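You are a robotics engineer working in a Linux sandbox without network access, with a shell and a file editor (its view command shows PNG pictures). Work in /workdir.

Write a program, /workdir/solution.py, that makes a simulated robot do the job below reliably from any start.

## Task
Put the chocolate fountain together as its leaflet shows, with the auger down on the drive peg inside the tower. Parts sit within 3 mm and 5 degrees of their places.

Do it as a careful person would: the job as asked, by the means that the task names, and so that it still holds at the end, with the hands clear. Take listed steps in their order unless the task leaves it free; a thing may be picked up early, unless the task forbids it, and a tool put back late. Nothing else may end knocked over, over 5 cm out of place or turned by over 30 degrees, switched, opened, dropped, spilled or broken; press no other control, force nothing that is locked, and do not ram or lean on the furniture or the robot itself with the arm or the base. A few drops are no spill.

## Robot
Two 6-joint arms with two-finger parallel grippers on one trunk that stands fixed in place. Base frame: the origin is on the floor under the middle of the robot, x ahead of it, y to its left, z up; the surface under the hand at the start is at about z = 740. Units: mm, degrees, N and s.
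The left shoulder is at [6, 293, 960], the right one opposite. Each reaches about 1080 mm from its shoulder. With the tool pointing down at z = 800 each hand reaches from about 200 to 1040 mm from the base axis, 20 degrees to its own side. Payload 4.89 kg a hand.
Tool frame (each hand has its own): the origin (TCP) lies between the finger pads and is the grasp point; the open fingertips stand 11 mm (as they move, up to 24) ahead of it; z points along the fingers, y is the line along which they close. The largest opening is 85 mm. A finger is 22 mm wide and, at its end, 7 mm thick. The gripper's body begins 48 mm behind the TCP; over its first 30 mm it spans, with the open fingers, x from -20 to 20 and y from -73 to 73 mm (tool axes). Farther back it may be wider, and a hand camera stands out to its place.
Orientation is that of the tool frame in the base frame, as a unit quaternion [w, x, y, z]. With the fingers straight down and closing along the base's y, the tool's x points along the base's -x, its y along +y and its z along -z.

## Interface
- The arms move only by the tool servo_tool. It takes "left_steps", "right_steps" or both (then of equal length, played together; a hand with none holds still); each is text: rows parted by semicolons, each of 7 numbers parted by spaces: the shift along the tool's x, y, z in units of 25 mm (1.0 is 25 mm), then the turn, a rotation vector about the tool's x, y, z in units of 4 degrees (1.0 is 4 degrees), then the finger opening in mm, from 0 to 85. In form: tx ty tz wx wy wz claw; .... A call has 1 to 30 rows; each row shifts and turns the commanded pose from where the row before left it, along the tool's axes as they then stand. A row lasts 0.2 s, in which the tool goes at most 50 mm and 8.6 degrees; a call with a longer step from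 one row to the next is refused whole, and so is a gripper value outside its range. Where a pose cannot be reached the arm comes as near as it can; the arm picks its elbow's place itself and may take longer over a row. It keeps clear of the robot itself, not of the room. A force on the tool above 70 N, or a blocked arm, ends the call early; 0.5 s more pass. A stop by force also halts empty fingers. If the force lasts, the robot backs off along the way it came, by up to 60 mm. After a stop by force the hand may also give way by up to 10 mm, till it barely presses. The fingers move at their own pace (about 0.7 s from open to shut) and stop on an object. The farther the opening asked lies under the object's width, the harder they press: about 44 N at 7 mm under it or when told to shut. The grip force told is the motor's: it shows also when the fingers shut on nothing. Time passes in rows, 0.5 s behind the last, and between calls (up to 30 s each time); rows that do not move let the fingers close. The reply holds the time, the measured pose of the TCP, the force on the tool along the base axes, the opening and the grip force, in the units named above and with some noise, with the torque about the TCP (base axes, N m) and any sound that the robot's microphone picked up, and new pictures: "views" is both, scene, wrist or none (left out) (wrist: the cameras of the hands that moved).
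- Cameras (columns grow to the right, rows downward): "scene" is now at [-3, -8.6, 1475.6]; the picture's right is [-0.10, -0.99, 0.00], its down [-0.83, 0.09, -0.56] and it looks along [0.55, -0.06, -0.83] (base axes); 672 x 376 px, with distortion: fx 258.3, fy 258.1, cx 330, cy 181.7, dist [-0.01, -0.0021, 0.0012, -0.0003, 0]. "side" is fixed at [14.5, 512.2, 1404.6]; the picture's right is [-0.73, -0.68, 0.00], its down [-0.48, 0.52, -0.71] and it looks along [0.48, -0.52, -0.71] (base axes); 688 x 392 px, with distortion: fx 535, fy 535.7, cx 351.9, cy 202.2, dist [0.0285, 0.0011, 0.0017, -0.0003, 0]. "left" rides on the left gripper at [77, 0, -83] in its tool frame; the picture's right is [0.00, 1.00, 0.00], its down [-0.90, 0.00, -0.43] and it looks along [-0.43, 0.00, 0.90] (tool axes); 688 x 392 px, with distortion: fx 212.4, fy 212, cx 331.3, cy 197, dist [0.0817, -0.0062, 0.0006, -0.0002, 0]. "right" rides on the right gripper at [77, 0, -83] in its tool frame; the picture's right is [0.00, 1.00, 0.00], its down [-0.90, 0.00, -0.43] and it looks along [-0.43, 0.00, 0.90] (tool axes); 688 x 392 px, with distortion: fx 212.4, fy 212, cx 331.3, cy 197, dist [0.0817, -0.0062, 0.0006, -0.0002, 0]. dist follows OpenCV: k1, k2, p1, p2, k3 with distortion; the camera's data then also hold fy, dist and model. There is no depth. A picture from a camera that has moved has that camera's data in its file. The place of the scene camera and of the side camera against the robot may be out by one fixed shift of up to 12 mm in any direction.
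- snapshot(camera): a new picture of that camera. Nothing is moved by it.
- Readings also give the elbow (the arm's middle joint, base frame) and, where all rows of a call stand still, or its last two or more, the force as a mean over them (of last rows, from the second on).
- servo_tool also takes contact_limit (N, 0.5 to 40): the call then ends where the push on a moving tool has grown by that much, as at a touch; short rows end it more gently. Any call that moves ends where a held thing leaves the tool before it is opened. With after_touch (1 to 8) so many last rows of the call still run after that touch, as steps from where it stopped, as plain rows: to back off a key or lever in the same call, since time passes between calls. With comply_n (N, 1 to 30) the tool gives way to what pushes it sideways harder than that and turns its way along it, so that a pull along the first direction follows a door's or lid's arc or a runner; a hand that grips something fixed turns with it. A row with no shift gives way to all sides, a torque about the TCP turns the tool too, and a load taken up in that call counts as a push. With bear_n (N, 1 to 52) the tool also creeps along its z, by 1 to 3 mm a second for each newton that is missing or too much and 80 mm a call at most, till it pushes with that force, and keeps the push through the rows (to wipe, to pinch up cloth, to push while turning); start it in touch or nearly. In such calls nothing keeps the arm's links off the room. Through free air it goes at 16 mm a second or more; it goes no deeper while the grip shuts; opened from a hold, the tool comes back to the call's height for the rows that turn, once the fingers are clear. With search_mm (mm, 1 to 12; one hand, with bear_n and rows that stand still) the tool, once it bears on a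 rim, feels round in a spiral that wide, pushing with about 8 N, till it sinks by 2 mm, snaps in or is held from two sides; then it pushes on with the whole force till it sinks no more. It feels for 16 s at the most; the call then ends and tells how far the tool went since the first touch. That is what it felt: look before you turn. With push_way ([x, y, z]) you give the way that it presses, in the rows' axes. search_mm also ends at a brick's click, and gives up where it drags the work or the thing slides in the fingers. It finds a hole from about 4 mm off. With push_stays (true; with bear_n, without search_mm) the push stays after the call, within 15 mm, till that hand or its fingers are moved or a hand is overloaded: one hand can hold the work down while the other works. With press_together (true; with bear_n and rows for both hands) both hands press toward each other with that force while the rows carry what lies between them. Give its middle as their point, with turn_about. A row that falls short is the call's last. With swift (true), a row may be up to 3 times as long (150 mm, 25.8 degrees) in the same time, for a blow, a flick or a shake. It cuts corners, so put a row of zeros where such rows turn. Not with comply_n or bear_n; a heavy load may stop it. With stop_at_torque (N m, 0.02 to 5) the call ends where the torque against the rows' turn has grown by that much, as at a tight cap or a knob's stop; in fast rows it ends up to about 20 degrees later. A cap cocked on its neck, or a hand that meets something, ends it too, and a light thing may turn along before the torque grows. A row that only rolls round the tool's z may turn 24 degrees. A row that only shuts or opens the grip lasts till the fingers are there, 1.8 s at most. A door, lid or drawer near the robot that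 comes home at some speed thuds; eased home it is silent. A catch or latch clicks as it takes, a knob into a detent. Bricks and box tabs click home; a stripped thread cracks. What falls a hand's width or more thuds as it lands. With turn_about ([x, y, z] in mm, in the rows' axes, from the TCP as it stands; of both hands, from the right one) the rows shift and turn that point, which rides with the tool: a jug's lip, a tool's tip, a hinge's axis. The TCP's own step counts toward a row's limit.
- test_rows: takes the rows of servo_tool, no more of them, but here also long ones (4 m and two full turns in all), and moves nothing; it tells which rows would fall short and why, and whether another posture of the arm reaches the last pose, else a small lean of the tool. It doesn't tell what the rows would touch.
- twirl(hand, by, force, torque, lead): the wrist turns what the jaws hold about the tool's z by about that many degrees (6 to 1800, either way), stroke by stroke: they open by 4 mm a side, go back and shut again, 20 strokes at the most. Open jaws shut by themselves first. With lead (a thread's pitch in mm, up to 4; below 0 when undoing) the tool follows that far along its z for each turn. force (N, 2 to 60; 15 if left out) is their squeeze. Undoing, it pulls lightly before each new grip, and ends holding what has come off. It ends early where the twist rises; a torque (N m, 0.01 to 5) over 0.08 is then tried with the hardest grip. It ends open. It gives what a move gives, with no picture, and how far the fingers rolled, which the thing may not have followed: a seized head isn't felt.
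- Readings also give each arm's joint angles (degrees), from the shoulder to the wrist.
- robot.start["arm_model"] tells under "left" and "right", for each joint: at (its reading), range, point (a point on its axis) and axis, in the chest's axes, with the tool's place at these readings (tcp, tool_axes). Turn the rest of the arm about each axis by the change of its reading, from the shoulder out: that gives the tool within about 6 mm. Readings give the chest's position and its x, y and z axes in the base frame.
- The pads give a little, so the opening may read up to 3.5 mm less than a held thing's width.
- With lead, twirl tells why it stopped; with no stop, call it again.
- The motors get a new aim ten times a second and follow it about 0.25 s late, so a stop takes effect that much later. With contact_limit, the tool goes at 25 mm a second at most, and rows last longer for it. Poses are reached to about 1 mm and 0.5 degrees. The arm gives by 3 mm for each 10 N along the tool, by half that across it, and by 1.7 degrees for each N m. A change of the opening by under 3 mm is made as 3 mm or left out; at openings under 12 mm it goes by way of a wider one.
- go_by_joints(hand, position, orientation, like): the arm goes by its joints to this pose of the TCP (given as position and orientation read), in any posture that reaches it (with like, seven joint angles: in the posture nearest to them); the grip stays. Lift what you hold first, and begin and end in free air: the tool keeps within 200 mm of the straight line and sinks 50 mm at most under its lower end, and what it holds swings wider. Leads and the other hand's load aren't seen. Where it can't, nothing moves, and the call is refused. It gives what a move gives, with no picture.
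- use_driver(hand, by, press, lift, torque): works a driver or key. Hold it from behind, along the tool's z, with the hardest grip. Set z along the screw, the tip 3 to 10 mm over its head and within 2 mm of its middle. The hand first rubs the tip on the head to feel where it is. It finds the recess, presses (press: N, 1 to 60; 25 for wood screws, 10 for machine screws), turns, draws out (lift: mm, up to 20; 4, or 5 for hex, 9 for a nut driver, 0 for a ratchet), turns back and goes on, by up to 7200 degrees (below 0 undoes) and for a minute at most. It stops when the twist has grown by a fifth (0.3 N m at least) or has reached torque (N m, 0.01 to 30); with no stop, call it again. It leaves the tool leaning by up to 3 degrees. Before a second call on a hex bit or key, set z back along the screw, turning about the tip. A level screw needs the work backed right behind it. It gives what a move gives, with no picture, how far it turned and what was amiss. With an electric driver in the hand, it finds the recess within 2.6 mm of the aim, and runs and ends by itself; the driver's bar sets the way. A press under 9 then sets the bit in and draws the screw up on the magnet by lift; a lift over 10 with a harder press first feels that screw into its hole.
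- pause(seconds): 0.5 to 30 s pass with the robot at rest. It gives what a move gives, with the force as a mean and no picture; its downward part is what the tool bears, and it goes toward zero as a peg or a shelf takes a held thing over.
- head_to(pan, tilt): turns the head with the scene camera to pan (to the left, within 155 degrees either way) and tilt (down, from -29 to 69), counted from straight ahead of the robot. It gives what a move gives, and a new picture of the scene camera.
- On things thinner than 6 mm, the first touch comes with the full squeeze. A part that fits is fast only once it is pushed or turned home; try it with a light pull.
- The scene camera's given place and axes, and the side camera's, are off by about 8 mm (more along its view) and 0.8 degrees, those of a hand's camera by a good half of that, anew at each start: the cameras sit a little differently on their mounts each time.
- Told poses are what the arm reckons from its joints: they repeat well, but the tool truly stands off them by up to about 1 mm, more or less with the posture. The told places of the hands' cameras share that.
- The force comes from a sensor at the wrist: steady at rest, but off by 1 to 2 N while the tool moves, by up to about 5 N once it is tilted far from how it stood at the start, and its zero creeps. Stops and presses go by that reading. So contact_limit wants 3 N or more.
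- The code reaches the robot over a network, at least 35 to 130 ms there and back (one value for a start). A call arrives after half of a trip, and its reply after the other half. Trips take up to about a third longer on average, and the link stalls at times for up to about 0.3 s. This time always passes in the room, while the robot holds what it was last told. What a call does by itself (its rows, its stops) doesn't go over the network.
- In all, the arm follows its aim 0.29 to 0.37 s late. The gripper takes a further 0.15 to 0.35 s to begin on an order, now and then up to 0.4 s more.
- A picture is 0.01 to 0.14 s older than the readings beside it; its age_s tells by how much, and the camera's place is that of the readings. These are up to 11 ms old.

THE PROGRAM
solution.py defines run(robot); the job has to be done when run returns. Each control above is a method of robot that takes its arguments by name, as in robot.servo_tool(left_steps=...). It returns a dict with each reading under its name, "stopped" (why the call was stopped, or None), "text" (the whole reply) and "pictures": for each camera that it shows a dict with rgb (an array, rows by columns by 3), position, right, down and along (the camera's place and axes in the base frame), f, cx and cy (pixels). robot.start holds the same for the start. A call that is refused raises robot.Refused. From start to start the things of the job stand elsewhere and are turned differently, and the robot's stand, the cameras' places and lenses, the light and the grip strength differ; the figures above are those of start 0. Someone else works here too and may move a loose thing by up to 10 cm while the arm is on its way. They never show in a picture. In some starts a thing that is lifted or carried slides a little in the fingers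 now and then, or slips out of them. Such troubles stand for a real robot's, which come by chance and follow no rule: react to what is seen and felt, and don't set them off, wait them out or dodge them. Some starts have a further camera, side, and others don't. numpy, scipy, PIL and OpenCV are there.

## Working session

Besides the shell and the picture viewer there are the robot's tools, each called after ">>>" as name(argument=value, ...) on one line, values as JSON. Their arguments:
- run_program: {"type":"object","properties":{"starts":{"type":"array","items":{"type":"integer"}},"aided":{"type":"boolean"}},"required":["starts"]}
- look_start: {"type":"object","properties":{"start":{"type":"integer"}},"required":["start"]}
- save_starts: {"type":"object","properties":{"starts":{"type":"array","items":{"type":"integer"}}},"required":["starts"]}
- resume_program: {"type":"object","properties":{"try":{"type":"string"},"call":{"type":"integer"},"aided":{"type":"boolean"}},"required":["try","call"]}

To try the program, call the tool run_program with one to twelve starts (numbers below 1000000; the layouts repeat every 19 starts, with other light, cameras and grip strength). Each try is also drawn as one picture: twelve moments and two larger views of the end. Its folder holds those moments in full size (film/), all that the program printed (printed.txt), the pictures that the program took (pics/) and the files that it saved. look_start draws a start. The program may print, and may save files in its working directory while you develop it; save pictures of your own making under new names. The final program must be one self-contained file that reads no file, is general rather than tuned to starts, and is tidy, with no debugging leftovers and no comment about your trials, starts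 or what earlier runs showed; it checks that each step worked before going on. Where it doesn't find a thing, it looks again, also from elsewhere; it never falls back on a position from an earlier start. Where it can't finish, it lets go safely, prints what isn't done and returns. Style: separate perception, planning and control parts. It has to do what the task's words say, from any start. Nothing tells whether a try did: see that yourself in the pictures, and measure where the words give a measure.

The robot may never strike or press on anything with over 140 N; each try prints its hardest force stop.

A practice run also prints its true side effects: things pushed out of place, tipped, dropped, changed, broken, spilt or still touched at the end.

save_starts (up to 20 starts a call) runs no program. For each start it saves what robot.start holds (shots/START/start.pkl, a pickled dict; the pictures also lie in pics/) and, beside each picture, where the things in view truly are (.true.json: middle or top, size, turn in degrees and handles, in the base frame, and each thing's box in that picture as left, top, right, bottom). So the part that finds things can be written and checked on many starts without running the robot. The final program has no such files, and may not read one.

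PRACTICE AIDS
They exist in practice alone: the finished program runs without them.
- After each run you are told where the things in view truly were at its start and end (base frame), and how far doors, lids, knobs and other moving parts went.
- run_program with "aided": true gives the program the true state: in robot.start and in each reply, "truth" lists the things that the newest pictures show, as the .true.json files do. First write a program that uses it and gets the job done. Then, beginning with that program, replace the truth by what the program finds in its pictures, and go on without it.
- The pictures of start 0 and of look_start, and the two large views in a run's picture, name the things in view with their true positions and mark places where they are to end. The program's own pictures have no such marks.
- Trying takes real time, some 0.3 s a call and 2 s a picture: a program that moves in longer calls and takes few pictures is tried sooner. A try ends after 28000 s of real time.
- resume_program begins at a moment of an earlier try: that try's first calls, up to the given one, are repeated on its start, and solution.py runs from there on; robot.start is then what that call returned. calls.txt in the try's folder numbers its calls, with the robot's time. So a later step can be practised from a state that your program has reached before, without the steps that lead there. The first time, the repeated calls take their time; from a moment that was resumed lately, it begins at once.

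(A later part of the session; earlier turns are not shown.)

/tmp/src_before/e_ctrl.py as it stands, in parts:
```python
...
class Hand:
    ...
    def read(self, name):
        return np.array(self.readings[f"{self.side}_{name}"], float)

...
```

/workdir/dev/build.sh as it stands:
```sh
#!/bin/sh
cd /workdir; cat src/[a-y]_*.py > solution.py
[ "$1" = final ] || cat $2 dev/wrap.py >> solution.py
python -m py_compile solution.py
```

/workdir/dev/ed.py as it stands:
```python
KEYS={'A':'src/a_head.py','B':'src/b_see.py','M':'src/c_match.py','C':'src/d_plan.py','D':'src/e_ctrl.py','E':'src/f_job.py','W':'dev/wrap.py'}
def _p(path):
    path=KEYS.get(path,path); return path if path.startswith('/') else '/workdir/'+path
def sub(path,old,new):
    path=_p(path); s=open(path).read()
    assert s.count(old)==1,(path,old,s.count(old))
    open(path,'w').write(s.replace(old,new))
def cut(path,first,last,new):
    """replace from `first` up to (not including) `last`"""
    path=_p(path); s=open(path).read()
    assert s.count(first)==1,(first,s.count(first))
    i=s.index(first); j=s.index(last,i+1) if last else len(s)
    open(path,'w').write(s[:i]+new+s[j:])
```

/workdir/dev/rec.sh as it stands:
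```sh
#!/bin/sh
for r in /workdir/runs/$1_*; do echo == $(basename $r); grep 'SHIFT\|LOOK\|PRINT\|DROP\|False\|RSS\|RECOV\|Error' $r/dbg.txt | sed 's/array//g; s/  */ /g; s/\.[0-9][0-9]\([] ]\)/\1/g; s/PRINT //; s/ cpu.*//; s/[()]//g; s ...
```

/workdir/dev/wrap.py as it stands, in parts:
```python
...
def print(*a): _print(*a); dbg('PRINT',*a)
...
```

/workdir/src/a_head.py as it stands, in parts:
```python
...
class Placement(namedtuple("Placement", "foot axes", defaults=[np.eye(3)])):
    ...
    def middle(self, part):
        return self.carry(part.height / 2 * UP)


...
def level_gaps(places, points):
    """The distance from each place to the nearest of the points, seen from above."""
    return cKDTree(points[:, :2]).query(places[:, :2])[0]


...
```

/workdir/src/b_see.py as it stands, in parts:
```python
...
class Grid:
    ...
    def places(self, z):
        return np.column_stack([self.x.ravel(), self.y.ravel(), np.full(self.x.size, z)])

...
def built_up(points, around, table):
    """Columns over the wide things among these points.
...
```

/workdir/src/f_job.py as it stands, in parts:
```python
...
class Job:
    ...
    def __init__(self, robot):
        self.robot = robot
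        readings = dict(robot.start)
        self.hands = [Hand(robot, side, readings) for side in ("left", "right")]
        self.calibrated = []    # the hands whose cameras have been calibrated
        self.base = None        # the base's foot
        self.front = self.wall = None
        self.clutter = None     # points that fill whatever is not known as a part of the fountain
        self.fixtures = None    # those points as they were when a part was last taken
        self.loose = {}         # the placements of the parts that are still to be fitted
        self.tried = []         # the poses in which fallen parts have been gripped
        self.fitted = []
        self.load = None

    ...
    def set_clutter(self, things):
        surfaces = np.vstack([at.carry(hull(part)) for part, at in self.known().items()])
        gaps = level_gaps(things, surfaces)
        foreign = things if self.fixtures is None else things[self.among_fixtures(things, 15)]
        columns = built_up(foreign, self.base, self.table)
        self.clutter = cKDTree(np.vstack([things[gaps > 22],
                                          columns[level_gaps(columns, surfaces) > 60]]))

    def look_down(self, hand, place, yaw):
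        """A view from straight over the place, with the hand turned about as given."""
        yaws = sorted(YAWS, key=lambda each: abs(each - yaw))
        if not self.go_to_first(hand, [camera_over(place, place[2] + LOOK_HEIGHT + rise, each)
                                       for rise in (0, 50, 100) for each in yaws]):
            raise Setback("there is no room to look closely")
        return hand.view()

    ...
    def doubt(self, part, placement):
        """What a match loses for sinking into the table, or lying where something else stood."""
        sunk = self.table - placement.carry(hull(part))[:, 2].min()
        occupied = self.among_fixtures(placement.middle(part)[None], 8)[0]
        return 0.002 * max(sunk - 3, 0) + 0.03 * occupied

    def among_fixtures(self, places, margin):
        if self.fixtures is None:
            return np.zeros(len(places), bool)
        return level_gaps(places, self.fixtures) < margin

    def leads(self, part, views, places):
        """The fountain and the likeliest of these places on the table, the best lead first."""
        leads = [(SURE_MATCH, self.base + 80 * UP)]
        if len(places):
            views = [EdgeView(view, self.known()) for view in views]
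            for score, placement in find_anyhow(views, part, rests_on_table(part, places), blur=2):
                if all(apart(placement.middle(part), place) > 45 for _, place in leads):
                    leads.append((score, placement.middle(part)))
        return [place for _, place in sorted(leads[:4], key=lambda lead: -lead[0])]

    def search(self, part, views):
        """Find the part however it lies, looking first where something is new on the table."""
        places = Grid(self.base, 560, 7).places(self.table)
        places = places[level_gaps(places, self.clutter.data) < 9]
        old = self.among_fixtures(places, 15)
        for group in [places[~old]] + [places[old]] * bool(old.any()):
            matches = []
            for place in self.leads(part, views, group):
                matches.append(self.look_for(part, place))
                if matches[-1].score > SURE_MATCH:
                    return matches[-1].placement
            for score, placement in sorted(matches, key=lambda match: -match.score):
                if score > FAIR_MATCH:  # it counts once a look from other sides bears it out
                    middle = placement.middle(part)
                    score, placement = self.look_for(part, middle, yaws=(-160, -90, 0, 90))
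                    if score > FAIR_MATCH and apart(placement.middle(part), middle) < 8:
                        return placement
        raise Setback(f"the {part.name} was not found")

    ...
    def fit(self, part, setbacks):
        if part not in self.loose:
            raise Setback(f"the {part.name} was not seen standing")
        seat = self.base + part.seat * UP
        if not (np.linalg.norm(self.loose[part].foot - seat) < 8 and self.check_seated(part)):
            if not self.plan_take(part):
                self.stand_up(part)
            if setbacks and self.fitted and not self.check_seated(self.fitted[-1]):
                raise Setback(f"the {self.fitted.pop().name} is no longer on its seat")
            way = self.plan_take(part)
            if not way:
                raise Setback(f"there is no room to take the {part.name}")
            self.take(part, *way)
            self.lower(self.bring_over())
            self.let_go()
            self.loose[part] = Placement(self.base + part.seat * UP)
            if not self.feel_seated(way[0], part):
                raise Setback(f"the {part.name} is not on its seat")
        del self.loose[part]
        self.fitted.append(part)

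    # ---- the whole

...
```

```bash
cd /workdir && cat > /tmp/e.py <<'E'
exec(open('/workdir/dev/ed.py').read())
cut('E','''        gaps = level_gaps(things, surfaces)
''','''    def look_down''','''        if self.columns is None:
            columns = built_up(things, self.base, self.table)
            self.columns = self.fixtures = columns[level_gaps(columns, surfaces) > 22]
        self.clutter = cKDTree(np.vstack([points[level_gaps(points, surfaces) > margin]
                                          for points, margin in ((things, 22), (self.columns, 60))]))

''')
sub('E','''        self.fixtures = None    # those points as they were when a part was last taken
''','''        self.columns = None     # those of them that stand for the wide things around
        self.fixtures = None    # those of them that cannot be the part that is next
''')
cut('E','''    def among_fixtures''','''    def leads''','')
sub('E','''        occupied = self.among_fixtures(placement.middle(part)[None], 8)[0]
''','''        occupied = level_gaps(placement.middle(part)[None], self.fixtures)[0] < 8
''')
sub('E','''        old = self.among_fixtures(places, 15)
        for group in [places[~old]] + [places[old]] * bool(old.any()):
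''','''        old = level_gaps(places, self.fixtures) < 15
        for group in (places[~old], places[old]):
''')
sub('E','''        self.fitted.append(part)
''','''        self.fitted.append(part)
        self.fixtures = self.columns
''')
sub('E','''        self.clutter = cKDTree(np.vstack([points[level_gaps(points, surfaces) > margin]
                                          for points, margin in ((things, 22), (self.columns, 60))]))
''','''        self.clutter = cKDTree(np.vstack([things[level_gaps(things, surfaces) > 22],
                                          self.columns[level_gaps(self.columns, surfaces) > 60]]))
''')
E
python /tmp/e.py; dev/build.sh; grep -n 'among_fix' src/*; python - <<'E'
import numpy as np,time
from scipy.spatial import cKDTree
print(cKDTree(np.zeros((0,2))).query(np.zeros((2,2)))[0])
g=np.stack(np.meshgrid(np.arange(60),np.arange(70),np.arange(20)),-1).reshape(-1,3)*10.
t=time.time(); cKDTree(g[:,:2]).query(np.zeros((1,2))); print(len(g),time.time()-t)
E
dev/rec.sh 028 | grep -v RSS | awk '/^==/{p=($0!~/start218/)} p' | cut -c1-130
```

```text
[inf inf]
84000 0.030661344528198242
== 028_start210
The fountain is put together.
== 028_start211
The fountain is put together.
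== 028_start212
Setback: the part slipped out of the fingers.
Setback: the part slipped out of the fingers.
Setback: the part slipped out of the fingers.
The fountain is put together.
== 028_start213
The fountain is put together.
== 028_start214
LOOK auger [671 207.5 752] -> 0.134 [669.39, 207.53, 755], 89 true None
SHIFT auger right grip [673 194 785 70 12 -8] w 26.1 out [5 14 31.3 ] top 857.0 end [498 122 786.1 80. 0 -0] tilt 89 -> 90
LOOK auger [489 127 755] -> 0.117 [486.48, 122.79, 755], 90 true None
SHIFT auger left grip [427 156 767 -29 -17 -30] w 14 out [0. 0. 35.] top 904.0 end [516 117 874 -30 27 47] tilt 90 -> 0
Setback: the part slipped out of the fingers.
Setback: the crown is not where it was seen.
The fountain is put together.
== 028_start215
Setback: the part slipped out of the fingers.
Setback: the part slipped out of the fingers.
The fountain is put together.
== 028_start216
The fountain is put together.
== 028_start217
The fountain is put together.
== 028_start224
LOOK auger [585 -62 819] -> 0.088 [613.44, 33.62, 758.6 ], 90 true None
LOOK auger [424 405 791] -> 0.061 [410.51, 387.75, 752. ], 90 true None
LOOK auger [429 352 799] -> 0.052 [473.68, 345.21, 753], 90 true None
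LOOK auger [836 -4 790.1 ] -> 0.000 [836.33, -4.47, 857.1 ], 0 true None
LOOK auger [613 33 758.6 ] again -> 0.149 [614.45, 34.88, 755], 92 true None
SHIFT auger left grip [625 37 785 -98 -12.4 8] w 26.1 out [9 23. 24] top 856.0 end [634 247 786 -160. 0. -0] tilt 92 -> 90
LOOK auger [634 254 754] -> 0.143 [637.67, 253.39, 755], 90 true None
SHIFT auger left grip [637 185 766 -90 35 -0] w 14 out [0. 0. 35.] top 994.0 end [631 243.4 874 60 47 -27] tilt 90 -> 0
The fountain is put together.
```

>>> run_program(starts=[233,234,235,241,242,243,244,245,246,247])

```text
start 233: the program ran to its end; ended at 530 s after 243 calls; force stops 0; side effects: none; picture: runs/030_start233/film.png
truly, at the start (base frame, mm): chocolate fountain base middle [583.0, -30.0, 787.0], turned -88.0 degrees; white auger middle [669.0, 207.0, 754.0], turned 51.0 degrees; fountain tower middle [691.0, -194.0, 808.0], turned -126.0 degrees; large fountain tier middle [550.0, 249.0, 761.0], turned -99.0 degrees; small fountain tier middle [512.0, -267.0, 758.0], turned -64.0 degrees; fountain crown middle [696.0, -343.0, 754.0], turned 128.0 degrees; drying peg middle [655.0, 120.0, 754.0], turned -90.0 degrees; piston rod middle [625.0, 430.0, 838.0], turned -90.0 degrees; fountain leaflet middle [883.0, 67.0, 873.0], turned -81.0 degrees; coil spring middle [625.0, 370.0, 765.0], turned -90.0 degrees; brass thumb nut middle [535.0, 370.0, 756.0], turned 90.0 degrees; white parts board middle [580.0, 400.0, 765.0], turned -90.0 degrees; brass thumb nut middle [535.0, 430.0, 756.0], turned 90.0 degrees
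truly, at the end (base frame, mm): chocolate fountain base middle [583.0, -30.0, 787.0], turned -88.0 degrees; white auger middle [583.0, -30.0, 875.0], turned 99.0 degrees; fountain tower middle [583.0, -29.0, 876.0], turned -110.0 degrees; large fountain tier middle [583.0, -29.0, 861.0], turned -108.0 degrees; small fountain tier middle [584.0, -29.0, 904.0], turned -34.0 degrees; fountain crown middle [583.0, -30.0, 946.0], turned 160.0 degrees; piston rod middle [625.0, 430.0, 838.0], turned -90.0 degrees; glaze depositor middle [555.0, 610.0, 842.0], turned -90.0 degrees; brass thumb nut middle [535.0, 430.0, 756.0], turned 90.0 degrees; brass thumb nut middle [535.0, 370.0, 756.0], turned 90.0 degrees; white parts board middle [580.0, 400.0, 765.0], turned -90.0 degrees; coil spring middle [625.0, 370.0, 765.0], turned -90.0 degrees
The fountain is put together.

start 234: the program ran to its end; ended at 449 s after 239 calls; force stops 0; side effects: none; picture: runs/030_start234/film.png
truly, at the start (base frame, mm): chocolate fountain base middle [441.0, 19.0, 787.0], turned -87.0 degrees; white auger middle [624.0, 68.0, 817.0], turned -135.0 degrees; fountain tower middle [529.0, -244.0, 808.0], turned 74.0 degrees; large fountain tier middle [409.0, 221.0, 761.0], turned -171.0 degrees; small fountain tier middle [400.0, -152.0, 758.0], turned 91.0 degrees; fountain crown middle [621.0, -127.0, 754.0], turned 74.0 degrees; drying peg middle [609.0, 43.0, 754.0], turned -94.0 degrees; fountain leaflet middle [828.0, 45.0, 873.0], turned -86.0 degrees
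truly, at the end (base frame, mm): chocolate fountain base middle [441.0, 19.0, 787.0], turned -87.0 degrees; white auger middle [441.0, 19.0, 875.0], turned -145.0 degrees; fountain tower middle [441.0, 19.0, 876.0], turned 104.0 degrees; large fountain tier middle [441.0, 19.0, 861.0], turned 174.0 degrees; small fountain tier middle [442.0, 20.0, 904.0], turned 90.0 degrees; fountain crown middle [441.0, 19.0, 946.0], turned 80.0 degrees; piston rod middle [525.0, 480.0, 838.0], turned -90.0 degrees; glaze depositor middle [455.0, 660.0, 842.0], turned -90.0 degrees; coil spring middle [525.0, 420.0, 765.0], turned -90.0 degrees; brass thumb nut middle [435.0, 480.0, 756.0], turned 90.0 degrees; white parts board middle [480.0, 450.0, 765.0], turned -90.0 degrees; brass thumb nut middle [435.0, 420.0, 756.0], turned 90.0 degrees; depositor leaflet middle [813.0, 660.0, 873.0], turned -90.0 degrees
Setback: the crown is not where it was seen.
The fountain is put together.

start 235: the program ran to its end; ended at 366 s after 192 calls; force stops 0; side effects: none; picture: runs/030_start235/film.png
truly, at the start (base frame, mm): chocolate fountain base middle [492.0, 13.0, 787.0], turned -88.0 degrees; white auger middle [409.0, -124.0, 807.0], turned -17.0 degrees; fountain tower middle [612.0, -166.0, 808.0], turned -49.0 degrees; large fountain tier middle [409.0, 231.0, 761.0], turned -152.0 degrees; small fountain tier middle [413.0, -242.0, 758.0], turned -143.0 degrees; fountain crown middle [646.0, -65.0, 754.0], turned -33.0 degrees; drying peg middle [555.0, 170.0, 754.0], turned -90.0 degrees; fountain leaflet middle [829.0, -32.0, 873.0], turned -82.0 degrees; coil spring middle [525.0, 420.0, 765.0], turned -90.0 degrees; piston rod middle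 [525.0, 480.0, 838.0], turned -90.0 degrees; brass thumb nut middle [435.0, 420.0, 756.0], turned 90.0 degrees
truly, at the end (base frame, mm): chocolate fountain base middle [492.0, 13.0, 787.0], turned -88.0 degrees; white auger middle [492.0, 13.0, 875.0], turned -23.0 degrees; fountain tower middle [492.0, 12.0, 876.0], turned -29.0 degrees; large fountain tier middle [491.0, 13.0, 861.0], turned -167.0 degrees; small fountain tier middle [492.0, 13.0, 904.0], turned -113.0 degrees; fountain crown middle [492.0, 12.0, 946.0], turned -33.0 degrees; piston rod middle [525.0, 480.0, 838.0], turned -90.0 degrees; glaze depositor middle [455.0, 660.0, 842.0], turned -90.0 degrees; coil spring middle [525.0, 420.0, 765.0], turned -90.0 degrees; brass thumb nut middle [435.0, 480.0, 756.0], turned 90.0 degrees; white parts board middle [480.0, 450.0, 765.0], turned -90.0 degrees; brass thumb nut middle [435.0, 420.0, 756.0], turned 90.0 degrees; depositor leaflet middle [813.0, 660.0, 873.0], turned -90.0 degrees
The fountain is put together.

start 241: the program ran to its end; ended at 562 s after 268 calls; force stops 0; side effects: none; picture: runs/030_start241/film.png
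truly, at the start (base frame, mm): chocolate fountain base middle [546.0, -165.0, 787.0], turned 98.0 degrees; white auger middle [503.0, 125.0, 754.0], turned -123.0 degrees; fountain tower middle [387.0, -109.0, 808.0], turned 26.0 degrees; large fountain tier middle [432.0, 60.0, 761.0], turned -44.0 degrees; small fountain tier middle [479.0, -441.0, 758.0], turned -82.0 degrees; fountain crown middle [541.0, -330.0, 754.0], turned -166.0 degrees; drying peg middle [646.0, 98.0, 754.0], turned -100.0 degrees; fountain leaflet middle [851.0, 7.0, 873.0], turned -78.0 degrees; piston rod middle [575.0, 380.0, 838.0], turned -90.0 degrees; coil spring middle [575.0, 320.0, 765.0], turned -90.0 degrees; brass thumb nut middle [485.0, 320.0, 756.0], turned 90.0 degrees; white parts board middle [530.0, 350.0, 765.0], turned -90.0 degrees
truly, at the end (base frame, mm): chocolate fountain base middle [546.0, -165.0, 787.0], turned 98.0 degrees; white auger middle [546.0, -165.0, 875.0], turned 159.0 degrees; fountain tower middle [546.0, -165.0, 876.0], turned 8.0 degrees; large fountain tier middle [546.0, -165.0, 861.0], turned -56.0 degrees; small fountain tier middle [546.0, -166.0, 904.0], turned -52.0 degrees; fountain crown middle [546.0, -165.0, 946.0], turned 150.0 degrees; piston rod middle [575.0, 380.0, 838.0], turned -90.0 degrees; coil spring middle [575.0, 320.0, 765.0], turned -90.0 degrees; brass thumb nut middle [485.0, 380.0, 756.0], turned 90.0 degrees; brass thumb nut middle [485.0, 320.0, 756.0], turned 90.0 degrees; white parts board middle [530.0, 350.0, 765.0], turned -90.0 degrees; glaze depositor middle [505.0, 560.0, 842.0], turned -90.0 degrees; drying peg middle [646.0, 98.0, 754.0], turned -100.0 degrees
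Setback: the part slipped out of the fingers.
The fountain is put together.

start 242: the program ran to its end; ended at 354 s after 189 calls; force stops 0; side effects: none; picture: runs/030_start242/film.png
truly, at the start (base frame, mm): chocolate fountain base middle [585.0, -40.0, 787.0], turned -90.0 degrees; white auger middle [733.0, 96.0, 807.0], turned 68.0 degrees; fountain tower middle [516.0, -221.0, 808.0], turned -2.0 degrees; large fountain tier middle [482.0, 185.0, 761.0], turned -115.0 degrees; small fountain tier middle [628.0, -348.0, 758.0], turned -176.0 degrees; fountain crown middle [663.0, -227.0, 754.0], turned 177.0 degrees; drying peg middle [655.0, 120.0, 754.0], turned -90.0 degrees; piston rod middle [625.0, 430.0, 838.0], turned -90.0 degrees; brass thumb nut middle [535.0, 370.0, 756.0], turned 90.0 degrees; coil spring middle [625.0, 370.0, 765.0], turned -90.0 degrees; white parts board middle [580.0, 400.0, 765.0], turned -90.0 degrees; brass thumb nut middle [535.0, 430.0, 756.0], turned 90.0 degrees; fountain leaflet middle [906.0, -13.0, 873.0], turned -89.0 degrees
truly, at the end (base frame, mm): chocolate fountain base middle [585.0, -40.0, 787.0], turned -90.0 degrees; white auger middle [585.0, -40.0, 875.0], turned 33.0 degrees; fountain tower middle [585.0, -40.0, 876.0], turned 13.0 degrees; large fountain tier middle [585.0, -39.0, 861.0], turned -131.0 degrees; small fountain tier middle [585.0, -39.0, 904.0], turned -145.0 degrees; fountain crown middle [585.0, -39.0, 946.0], turned -167.0 degrees; piston rod middle [625.0, 430.0, 838.0], turned -90.0 degrees; glaze depositor middle [555.0, 610.0, 842.0], turned -90.0 degrees; brass thumb nut middle [535.0, 430.0, 756.0], turned 90.0 degrees; brass thumb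 nut middle [535.0, 370.0, 756.0], turned 90.0 degrees; white parts board middle [580.0, 400.0, 765.0], turned -90.0 degrees; coil spring middle [625.0, 370.0, 765.0], turned -90.0 degrees
The fountain is put together.

start 243: the program ran to its end; ended at 766 s after 367 calls; force stops 0; side effects: none; picture: runs/030_start243/film.png
truly, at the start (base frame, mm): chocolate fountain base middle [586.0, -61.0, 787.0], turned -176.0 degrees; white auger middle [614.0, 36.0, 754.0], turned -118.0 degrees; fountain tower middle [606.0, -215.0, 808.0], turned -68.0 degrees; large fountain tier middle [371.0, 100.0, 761.0], turned 151.0 degrees; small fountain tier middle [451.0, -259.0, 758.0], turned 79.0 degrees; fountain crown middle [581.0, -347.0, 754.0], turned -3.0 degrees; drying peg middle [522.0, 127.0, 754.0], turned -76.0 degrees; fountain leaflet middle [838.0, -22.0, 873.0], turned -84.0 degrees; piston rod middle [525.0, 430.0, 838.0], turned -90.0 degrees; coil spring middle [525.0, 370.0, 765.0], turned -90.0 degrees
truly, at the end (base frame, mm): chocolate fountain base middle [586.0, -61.0, 787.0], turned -176.0 degrees; white auger middle [586.0, -61.0, 875.0], turned 11.0 degrees; fountain tower middle [586.0, -61.0, 876.0], turned -9.0 degrees; large fountain tier middle [586.0, -60.0, 861.0], turned 159.0 degrees; small fountain tier middle [587.0, -61.0, 904.0], turned 109.0 degrees; fountain crown middle [586.0, -61.0, 946.0], turned -166.0 degrees; piston rod middle [525.0, 430.0, 838.0], turned -90.0 degrees; glaze depositor middle [455.0, 610.0, 842.0], turned -90.0 degrees; coil spring middle [525.0, 370.0, 765.0], turned -90.0 degrees; brass thumb nut middle [435.0, 430.0, 756.0], turned 90.0 degrees; white parts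 board middle [480.0, 400.0, 765.0], turned -90.0 degrees; brass thumb nut middle [435.0, 370.0, 756.0], turned 90.0 degrees; depositor leaflet middle [814.0, 610.0, 873.0], turned -90.0 degrees
Setback: the part slipped out of the fingers.
Setback: the part slipped out of the fingers.
The fountain is put together.

start 244: the program ran to its end; ended at 374 s after 192 calls; force stops 0; side effects: none; picture: runs/030_start244/film.png
truly, at the start (base frame, mm): chocolate fountain base middle [387.0, 17.0, 787.0], turned -92.0 degrees; white auger middle [523.0, 108.0, 807.0], turned 124.0 degrees; fountain tower middle [495.0, -315.0, 808.0], turned -58.0 degrees; large fountain tier middle [302.0, 242.0, 761.0], turned -46.0 degrees; small fountain tier middle [323.0, -176.0, 758.0], turned -33.0 degrees; fountain crown middle [400.0, -328.0, 754.0], turned -45.0 degrees; fountain leaflet middle [703.0, -14.0, 873.0], turned -79.0 degrees; drying peg middle [455.0, 170.0, 754.0], turned -90.0 degrees
truly, at the end (base frame, mm): chocolate fountain base middle [387.0, 17.0, 787.0], turned -92.0 degrees; white auger middle [387.0, 17.0, 875.0], turned 36.0 degrees; fountain tower middle [387.0, 17.0, 876.0], turned -13.0 degrees; large fountain tier middle [387.0, 17.0, 861.0], turned -63.0 degrees; small fountain tier middle [387.0, 17.0, 904.0], turned -2.0 degrees; fountain crown middle [387.0, 16.0, 946.0], turned 0.0 degrees; piston rod middle [425.0, 480.0, 838.0], turned -90.0 degrees; glaze depositor middle [355.0, 660.0, 842.0], turned -90.0 degrees; depositor leaflet middle [713.0, 660.0, 873.0], turned -90.0 degrees; coil spring middle [425.0, 420.0, 765.0], turned -90.0 degrees; white parts board middle [380.0, 450.0, 765.0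], turned -90.0 degrees; brass thumb nut middle [335.0, 480.0, 756.0], turned 90.0 degrees; brass thumb nut middle [335.0, 420.0, 756.0], turned 90.0 degrees
The fountain is put together.

start 245: the program ran to its end; ended at 1253 s after 577 calls; force stops 0; side effects: none; picture: runs/030_start245/film.png
truly, at the start (base frame, mm): chocolate fountain base middle [577.0, -10.0, 787.0], turned 0.0 degrees; white auger middle [780.0, 255.0, 807.0], turned 64.0 degrees; fountain tower middle [641.0, -296.0, 808.0], turned -150.0 degrees; large fountain tier middle [550.0, 195.0, 761.0], turned 119.0 degrees; small fountain tier middle [528.0, -213.0, 758.0], turned -99.0 degrees; fountain crown middle [780.0, -202.0, 754.0], turned 107.0 degrees; drying peg middle [705.0, 170.0, 754.0], turned -90.0 degrees
truly, at the end (base frame, mm): chocolate fountain base middle [577.0, -10.0, 787.0], turned 0.0 degrees; white auger middle [577.0, -10.0, 875.0], turned 2.0 degrees; fountain tower middle [577.0, -10.0, 876.0], turned -118.0 degrees; large fountain tier middle [577.0, -10.0, 861.0], turned 103.0 degrees; small fountain tier middle [578.0, -11.0, 904.0], turned -85.0 degrees; fountain crown middle [577.0, -10.0, 946.0], turned 136.0 degrees; piston rod middle [675.0, 480.0, 838.0], turned -90.0 degrees; brass thumb nut middle [585.0, 480.0, 756.0], turned 90.0 degrees; glaze depositor middle [605.0, 660.0, 842.0], turned -90.0 degrees; brass thumb nut middle [585.0, 420.0, 756.0], turned 90.0 degrees; white parts board middle [630.0, 450.0, 765.0], turned -90.0 degrees; coil spring middle [675.0, 420.0, 765.0], turned -90.0 degrees
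Setback: the part slipped out of the fingers.
Setback: the part slipped out of the fingers.
Setback: the part slipped out of the fingers.
Setback: the part slipped out of the fingers.
Setback: the auger is not where it was seen.
The fountain is put together.

start 246: the program ran to its end; ended at 360 s after 191 calls; force stops 0; side effects: none; picture: runs/030_start246/film.png
truly, at the start (base frame, mm): chocolate fountain base middle [465.0, -30.0, 787.0], turned 172.0 degrees; white auger middle [661.0, -16.0, 807.0], turned 164.0 degrees; fountain tower middle [642.0, 65.0, 808.0], turned 13.0 degrees; large fountain tier middle [453.0, 252.0, 761.0], turned 28.0 degrees; small fountain tier middle [449.0, -268.0, 758.0], turned 23.0 degrees; fountain crown middle [558.0, -232.0, 754.0], turned -179.0 degrees; drying peg middle [605.0, 170.0, 754.0], turned -90.0 degrees; fountain leaflet middle [839.0, -48.0, 873.0], turned -92.0 degrees; coil spring middle [575.0, 420.0, 765.0], turned -90.0 degrees; piston rod middle [575.0, 480.0, 838.0], turned -90.0 degrees
truly, at the end (base frame, mm): chocolate fountain base middle [465.0, -30.0, 787.0], turned 172.0 degrees; white auger middle [465.0, -30.0, 875.0], turned 109.0 degrees; fountain tower middle [464.0, -29.0, 876.0], turned 13.0 degrees; large fountain tier middle [464.0, -29.0, 861.0], turned -1.0 degrees; small fountain tier middle [464.0, -29.0, 904.0], turned 53.0 degrees; fountain crown middle [464.0, -29.0, 946.0], turned -149.0 degrees; piston rod middle [575.0, 480.0, 838.0], turned -90.0 degrees; glaze depositor middle [505.0, 660.0, 842.0], turned -90.0 degrees; brass thumb nut middle [485.0, 480.0, 756.0], turned 90.0 degrees; coil spring middle [575.0, 420.0, 765.0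], turned -90.0 degrees; brass thumb nut middle [485.0, 420.0, 756.0], turned 90.0 degrees; white parts board middle [530.0, 450.0, 765.0], turned -90.0 degrees
The fountain is put together.

start 247: the program ran to its end; ended at 585 s after 302 calls; force stops 0; side effects: none; picture: runs/030_start247/film.png
truly, at the start (base frame, mm): chocolate fountain base middle [467.0, 13.0, 787.0], turned -88.0 degrees; white auger middle [480.0, 171.0, 807.0], turned 154.0 degrees; fountain tower middle [638.0, -244.0, 808.0], turned 98.0 degrees; large fountain tier middle [370.0, 243.0, 761.0], turned 88.0 degrees; small fountain tier middle [402.0, -202.0, 758.0], turned 148.0 degrees; fountain crown middle [636.0, -60.0, 754.0], turned 25.0 degrees; drying peg middle [555.0, 170.0, 754.0], turned -90.0 degrees; fountain leaflet middle [818.0, -68.0, 873.0], turned -82.0 degrees; coil spring middle [525.0, 420.0, 765.0], turned -90.0 degrees
truly, at the end (base frame, mm): chocolate fountain base middle [467.0, 13.0, 787.0], turned -88.0 degrees; white auger middle [468.0, 13.0, 875.0], turned 154.0 degrees; fountain tower middle [467.0, 13.0, 876.0], turned 135.0 degrees; large fountain tier middle [466.0, 12.0, 861.0], turned 43.0 degrees; small fountain tier middle [467.0, 13.0, 904.0], turned 161.0 degrees; fountain crown middle [466.0, 13.0, 946.0], turned 11.0 degrees; piston rod middle [525.0, 480.0, 838.0], turned -90.0 degrees; glaze depositor middle [455.0, 660.0, 842.0], turned -90.0 degrees; coil spring middle [525.0, 420.0, 765.0], turned -90.0 degrees; brass thumb nut middle [435.0, 480.0, 756.0], turned 90.0 degrees; white parts board middle [480.0, 450.0, 765.0], turned -90.0 degrees; brass thumb nut middle [435.0, 420.0, 756.0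], turned 90.0 degrees; depositor leaflet middle [813.0, 660.0, 873.0], turned -90.0 degrees
Setback: the part slipped out of the fingers.
Setback: the large tier is not where it was seen.
The fountain is put together.
```

```bash
cd /workdir && dev/build.sh final && wc -l solution.py && awk 'length>100' solution.py | head && python3 -m pyflakes solution.py 2>&1 | head; sed -n 1,330p solution.py
```

```text
1839 solution.py
python3.13: No module named pyflakes
"""Put the chocolate fountain together: auger, tower, large tier, small tier, crown.

Lengths are in mm, angles in degrees and places in the robot's base frame.
The file has five parts: shapes, perception, planning, control and the job itself.
"""
from collections import Counter, namedtuple
from contextlib import suppress
from dataclasses import dataclass
from functools import lru_cache
from itertools import chain, islice, product

import cv2
import numpy as np
from scipy import ndimage
from scipy.optimize import least_squares
from scipy.spatial import cKDTree
from scipy.spatial.transform import Rotation

# ======================================================================================
# Shapes
# ======================================================================================

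NOMINAL_TABLE = 740.0
TALLEST = 280  # the leaflets are the tallest things on the table
TALLEST_STEEL = 200  # the neighbouring appliance and its parts
UP = np.array([0.0, 0.0, 1.0])
FINGERS_DOWN = np.diag([-1.0, 1.0, -1.0])
CAMERA_PLACE = np.array([77.0, 0.0, -83.0])
CAMERA_AXES = np.array([[0.0, -0.902, -0.432], [1.0, 0.0, 0.0], [0.0, -0.432, 0.902]])
CAMERA_PITCH = 25.6
WIDEST = 85.0
HALF_FINGER = 11.0

# A round edge of a part. `layer` names the picture layer that shows it, and `rise` is +1 if that
# layer grows outward across the edge, -1 if it falls. `side` keeps only the arc whose outer wall
# faces the camera ("near") or only the rest ("far").
Ring = namedtuple("Ring", "radius height layer rise side", defaults=[None])

# A round stretch of a part that the fingers can span: the height up to which they may reach along
# it, its width, and the angles from the part's axis at which the hand may come, the best first.
Hold = namedtuple("Hold", "limit width angles")


@dataclass(frozen=True)
class Part:
    """A part of the fountain. Heights count from its own foot."""
    name: str
    profile: tuple            # the corners (radius, height) of its cross-section
    rings: tuple = ()         # sharp edges, to measure its place by when it stands
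    outline: tuple = ()       # rough edges that help to tell it from other things
    seat: float = 0.0         # its foot over the table once it is in place
    grip_width: float = 0.0
    grip_depth: float = 0.0   # how far the fingertips go down past its top to take it
    top_opening: float = 0.0  # the opening at which the fingertips can rest on its top
    holds: tuple = ()         # where it can be taken when it does not stand on the table
    righting: tuple = (0,)    # tilts from which it settles on its foot
    lying: float = 90.0       # another tilt at which it stays put

    @property
    def height(self):
        return max(height for _, height in self.profile)

    @property
    def radius(self):
        return FLIGHT_RADIUS if self is AUGER else max(radius for radius, _ in self.profile)

    @property
    def take_opening(self):
        return min(WIDEST, self.grip_width + 30)

    @property
    def grip_height(self):
        """The height of the TCP that takes it from above."""
        return self.height - self.grip_depth + finger_reach(self.grip_width)


def tier_profile(rim, neck, bore, shoulder, height):
    """A thin dome with a short neck on top."""
    arc = np.radians(np.linspace(20, 85, 9))
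    out, up = ((wave - wave.min()) / np.ptp(wave) for wave in (np.cos(arc), np.sin(arc)))
    inner = tuple(zip(bore + (rim - 3 - bore) * out, (shoulder - 2.5) * up))
    outer = tuple(zip(neck + (rim - neck) * out, shoulder * up))
    return inner[::-1] + outer + ((neck, height), (bore, height), inner[-1])


BASE = Part("base", ((0, 0), (74, 0), (74, 68), (94, 94), (88, 94), (65, 68), (30.2, 68),
                     (30.2, 81.5), (25.4, 81.5), (25.4, 68), (0, 68)),
            rings=(Ring(94, 94, "tint", -1), Ring(30.2, 82.6, "gray", 1, "far"),
                   Ring(30.2, 68.6, "gray", 1, "near"), Ring(25.4, 68.7, "gray", -1, "far"),
                   Ring(25.4, 80.4, "gray", -1, "near")))
BOWL = Part("bowl", BASE.profile, rings=BASE.rings[:1])  # what stays in sight of the base
AUGER = Part("auger", ((0, 0), (10, 0), (10, 24), (5, 24), (5, 112), (7, 112), (7, 134), (0, 134)),
             seat=68, grip_width=14, grip_depth=21,
             holds=(Hold(112, 14, (45, 55, 35, 20, 65)), Hold(24, 20, (95, 110, 130, 150))))
TOWER = Part("tower", ((22, 58), (22, 0), (25, 0), (25, 58), (22, 58), (22, 97), (18.5, 97),
                       (18.5, 136), (16.3, 136), (16.3, 97)),
             rings=(Ring(16.3, 136, "gray", 1),), outline=(Ring(18.5, 136, "tint", -1, "far"),),
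             seat=68, grip_width=37.5, grip_depth=34, top_opening=24,
             holds=(Hold(104, 37.5, (45, 55, 35, 20, 65)), Hold(63, 44, (90, 75, 60)),
                    Hold(42, 50, (95, 110, 130))))
LARGE_TIER = Part("large tier", tier_profile(66, 26.5, 22.2, 29, 42),
                  rings=(Ring(22.2, 42, "gray", 1),), outline=(Ring(60, 10, "tint", -1),),
                  seat=100, grip_width=52.5, grip_depth=13, top_opening=49.5,
                  holds=(Hold(30, 52.5, (0, 20, 40, 55)),), righting=(0, 20, 35, 50), lying=180)
SMALL_TIER = Part("small tier", tier_profile(50, 23.2, 19, 22.5, 36),
                  rings=(Ring(19, 36, "gray", 1),), outline=(Ring(45, 8, "tint", -1),),
                  seat=146, grip_width=46, grip_depth=14, top_opening=43.5,
                  holds=(Hold(23.5, 46, (0, 20, 40, 55)),), righting=(0, 20, 35, 50), lying=180)
CROWN = Part("crown", ((28, 28), (22, 15), (22, 0), (19, 0), (19, 11), (16, 11), (16, 14),
                       (28, 28)),
             rings=(Ring(28, 28, "tint", -1),), outline=(Ring(16, 15, "gray", 1),),
             seat=192, grip_width=54.5, grip_depth=22, top_opening=44,
             holds=(Hold(13, 54.5, (0, 20, 40, 55, 70)), Hold(15, 44, (130, 120, 105))),
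             righting=(0, 15, 30), lying=78)
FLIGHT_RADIUS, FLIGHT_START, FLIGHT_PITCH, FLIGHT_TURNS, FLIGHT_SLOPE = 15.5, 24.2, 24.6, 3.5, 20.0
SHAFT_RADIUS = 5.0
RIM_SLANT, RIM_WIDTH = 28.0, 5.0  # a tier's wall at its rim: off the axis, and between the pads
LEAFLET_ORDER = (AUGER, TOWER, LARGE_TIER, SMALL_TIER, CROWN)


class Placement(namedtuple("Placement", "foot axes", defaults=[np.eye(3)])):
    """Where a part is: the middle of its foot, and its own axes, with z toward its top."""

    @property
    def tilt(self):
        return angle_between(self.axes[:, 2], UP)

    def carry(self, points):
        """Points of the part, in the frame in which it is placed."""
        return self.foot + points @ self.axes.T

    def middle(self, part):
        return self.carry(part.height / 2 * UP)


def top_of(fitted):
    """The height of the fountain with these parts on it."""
    return max(part.seat + part.height for part in [BASE, *fitted])


def finger_reach(opening):
    """How far the fingertips stand ahead of the TCP: they swing forward as they shut."""
    return 11 + 0.93 * (np.sqrt(57.15 ** 2 - (opening / 2 - 4.93) ** 2) - 43.05)


def turn(axis, degrees):
    """The rotation matrix, or matrices, for these turns about a unit vector."""
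    return Rotation.from_rotvec(np.radians(degrees)[..., None] * np.asarray(axis)).as_matrix()


def heading(degrees):
    """The level unit vectors at these angles from the base's x."""
    angle = np.radians(degrees)
    return np.stack([np.cos(angle), np.sin(angle), np.zeros_like(angle)], -1)


def unit(vectors):
    return vectors / np.maximum(np.linalg.norm(vectors, axis=-1, keepdims=True), 1e-9)


def angle_between(a, b):
    return float(np.degrees(np.arccos(np.clip(a @ b, -1, 1))))


def frame_along(axis, toward):
    """Axes whose z is this unit vector and whose x points, as nearly as it can, the other way."""
    across = unit(np.cross(axis, toward + np.array([1e-4, 2e-4, 0.0])))
    return np.stack([np.cross(across, axis), across, axis], -1)


def apart(a, b):
    """Distance between two places, seen from above."""
    return float(np.hypot(a[0] - b[0], a[1] - b[1]))


def level_gaps(places, points):
    """The distance from each place to the nearest of the points, seen from above."""
    return cKDTree(points[:, :2]).query(places[:, :2])[0]


def thinned(points, cell):
    """The indices of one point out of each cell of this size."""
    return np.unique(np.round(points / cell) @ 1000.0 ** np.arange(points.shape[1]), True)[1]


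Skin = namedtuple("Skin", "points normals creases tangents")


@lru_cache
def skin(part, step=0.7):
    """Points all over a part with their normals, and along its sharp edges with their tangents."""
    def circle(radius):
        return heading(np.arange(0, 360, np.degrees(step / max(radius, 1))))

    corners = np.array(part.profile, float)
    slopes = unit(np.diff(corners, axis=0))
    points, normals, creases, tangents = [], [], [], []
    for first, last, (outward, upward) in zip(corners, corners[1:], slopes):
        for radius, height in np.linspace(first, last, int(apart(first, last) / step) + 2):
            points.append(radius * circle(radius) + height * UP)
            normals.append(upward * circle(radius) - outward * UP)
    sharp = np.concatenate([[True], (slopes[1:] * slopes[:-1]).sum(1) < 0.8, [True]])
    for radius, height in corners[sharp & (corners[:, 0] > 0)]:
        creases.append(radius * circle(radius) + height * UP)
        tangents.append(np.cross(UP, circle(radius)))
    if part is AUGER:
        turns = np.arange(0, FLIGHT_TURNS, step / (2 * np.pi * FLIGHT_RADIUS))
        out, rise = heading(360 * turns), np.outer(FLIGHT_START + FLIGHT_PITCH * turns, UP)
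        for radius in np.arange(SHAFT_RADIUS, FLIGHT_RADIUS, step):
            points.append(radius * out + rise)
            normals.append(np.full(out.shape, np.nan))  # only its rim shows as an edge
        creases.append(FLIGHT_RADIUS * out + rise)
        tangents.append(unit(np.gradient(creases[-1], axis=0)))
    return Skin(*(np.float32(np.vstack(rows)) for rows in (points, normals, creases, tangents)))


@lru_cache
def hull(part, cell=10):
    """Points, about this far apart, that stand in for a part's surface."""
    points = np.vstack([skin(part).creases, skin(part).points])
    return points[thinned(points, cell)]

# ======================================================================================
# Perception
# ======================================================================================

MAP_REACH = 760  # how far round the base the table is mapped
ARM_REACH = 1100


class Grid:
    """A square of level cells; arrays over it are indexed [y, x]."""

    def __init__(self, middle, reach, cell):
        self.cell = cell
        self.size = 2 * int(reach / cell) + 1
        self.corner = np.asarray(middle[:2], float) - cell * (self.size // 2)
        steps = cell * np.arange(self.size)
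        self.x, self.y = np.float32(np.meshgrid(self.corner[0] + steps, self.corner[1] + steps))

    def places(self, z):
        return np.column_stack([self.x.ravel(), self.y.ravel(), np.full(self.x.size, z)])

    def distance(self, place):
        return np.hypot(self.x - place[0], self.y - place[1])

    def peaks(self, scores, count, spacing=30):
        """The highest scores that lie apart, each with its place."""
        scores, found = scores.copy(), []
        for _ in range(count):
            at = np.unravel_index(scores.argmax(), scores.shape)
            place = np.array([self.x[at], self.y[at]], float)
            found.append((float(scores[at]), place))
            scores[self.distance(place) < spacing] = -1
        return found


class View:
    """A picture freed of distortion, with its camera's pose and the layers that show things.

    "gray" is the brightness and "pale" the weakest colour. "tint" is zero on the wooden table, lit
    or shaded, and positive on white and grey things. "thing" runs from 0 on wood to 1 on whatever
    has another colour. "wood" marks what is surely bare table, "seen" what is to be used at all.
    """

    def __init__(self, picture, opening=None, mount=np.zeros(6), offset=np.zeros(3)):
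        left, _, right = np.linalg.svd(np.column_stack(
            [picture["right"], picture["down"], picture["along"]]))
        self.told_axes, self.told_place = left @ right, np.array(picture["position"]) - offset
        self.set_mount(mount)
        self.lens = np.array([[picture["f"], 0, picture["cx"]],
                              [0, picture.get("fy", picture["f"]), picture["cy"]], [0, 0, 1.0]])
        rgb = np.asarray(picture["rgb"], np.float32)
        maps = cv2.initUndistortRectifyMap(self.lens, np.array(picture.get("dist", [0.0] * 5)),
                                           None, self.lens, rgb.shape[1::-1], cv2.CV_32FC1)
        seen = np.zeros(rgb.shape[:2], np.float32)
        seen[3:-3, 3:-3] = 1
        seen = cv2.remap(seen, *maps, cv2.INTER_NEAREST)
        if opening is not None:  # a hand's camera: leave out the fingers
            tip = CAMERA_AXES.T @ ([11, 0, finger_reach(opening)] - CAMERA_PLACE)
            seen[int(self.lens[1, 2] + self.lens[1, 1] * tip[1] / tip[2]) - 10:] = 0
        rgb = cv2.remap(rgb, *maps, cv2.INTER_CUBIC, borderMode=cv2.BORDER_REPLICATE)
        self.layers = self._split(np.maximum(rgb, 0), seen)

    @staticmethod
    def _split(rgb, seen):
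        soft = cv2.GaussianBlur(rgb, (0, 0), 0.8) + 2
        warmth = np.log(soft[..., 0] / soft[..., 2])
        lit = (seen > 0) & (soft[..., 0] > 35)
        counts, bounds = np.histogram(warmth[lit], 100, (0.1, 1.1))
        counts = ndimage.gaussian_filter1d(counts.astype(float), 3)
        modes = (counts == ndimage.maximum_filter1d(counts, 9)) & (counts >= 0.15 * counts.max())
        wood = float(bounds[np.flatnonzero(modes)[-1]])
        on_wood = lit & (np.abs(warmth - wood) < 0.06)
        level = float(np.median(soft[..., 1][on_wood])) if on_wood.any() else 128.0
        thing = np.clip(np.maximum(wood - warmth - 0.06, warmth - wood - 0.2) / 0.16, 0, 1)
        return {"seen": seen, "gray": rgb.mean(2) / level, "pale": rgb.min(2) / level,
                "tint": (rgb[..., 2] - rgb[..., 0] * float(np.exp(-wood))) * 2 / level,
                "thing": thing,
                "wood": seen * (cv2.dilate(thing, np.ones((5, 5))) < 0.5)}

    def set_mount(self, mount):
        """Correct how a hand camera sits on its hand: a shift and a turn along its own axes."""
        self.axes = self.told_axes @ Rotation.from_rotvec(np.radians(mount[3:])).as_matrix()
        self.place = self.told_place + self.told_axes @ mount[:3]

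    def hide(self, part, foot):
        """Leave out of account what this part covers in the picture."""
        rim = heading(np.arange(0, 360, 10.0))
        points = np.concatenate([foot + (max(radius, FLIGHT_RADIUS) + 3) * rim + z * UP
                                 for radius, z in part.profile])
        points = points[(points - self.place) @ self.axes[:, 2] > 20]
        if len(points) > 2:
            hull = cv2.convexHull(np.clip(self.project(points), -9999, 9999).astype(np.int32))
            cv2.fillConvexPoly(self.layers["seen"], hull, 0)

    def project(self, points):
        rays = (points - self.place) @ self.axes @ self.lens.T
        return rays[..., :2] / np.maximum(rays[..., 2:], 1e-3)

    def sample(self, layer, pixels):
        flat = np.clip(pixels.reshape(-1, pixels.shape[-2], 2), -9, 9999).astype(np.float32)
        values = cv2.remap(self.layers[layer], flat, None, cv2.INTER_LINEAR)
        return values.reshape(pixels.shape[:-1])

    def plan(self, layer, grid, z):
        """A layer as it falls on the level plane at height z."""
        to_picture = self.lens @ self.axes.T
        u, v, depth = (np.float32(row[0]) * grid.x + np.float32(row[1]) * grid.y + np.float32(rest)
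                       for row, rest in zip(to_picture, to_picture @ (z * UP - self.place)))
```

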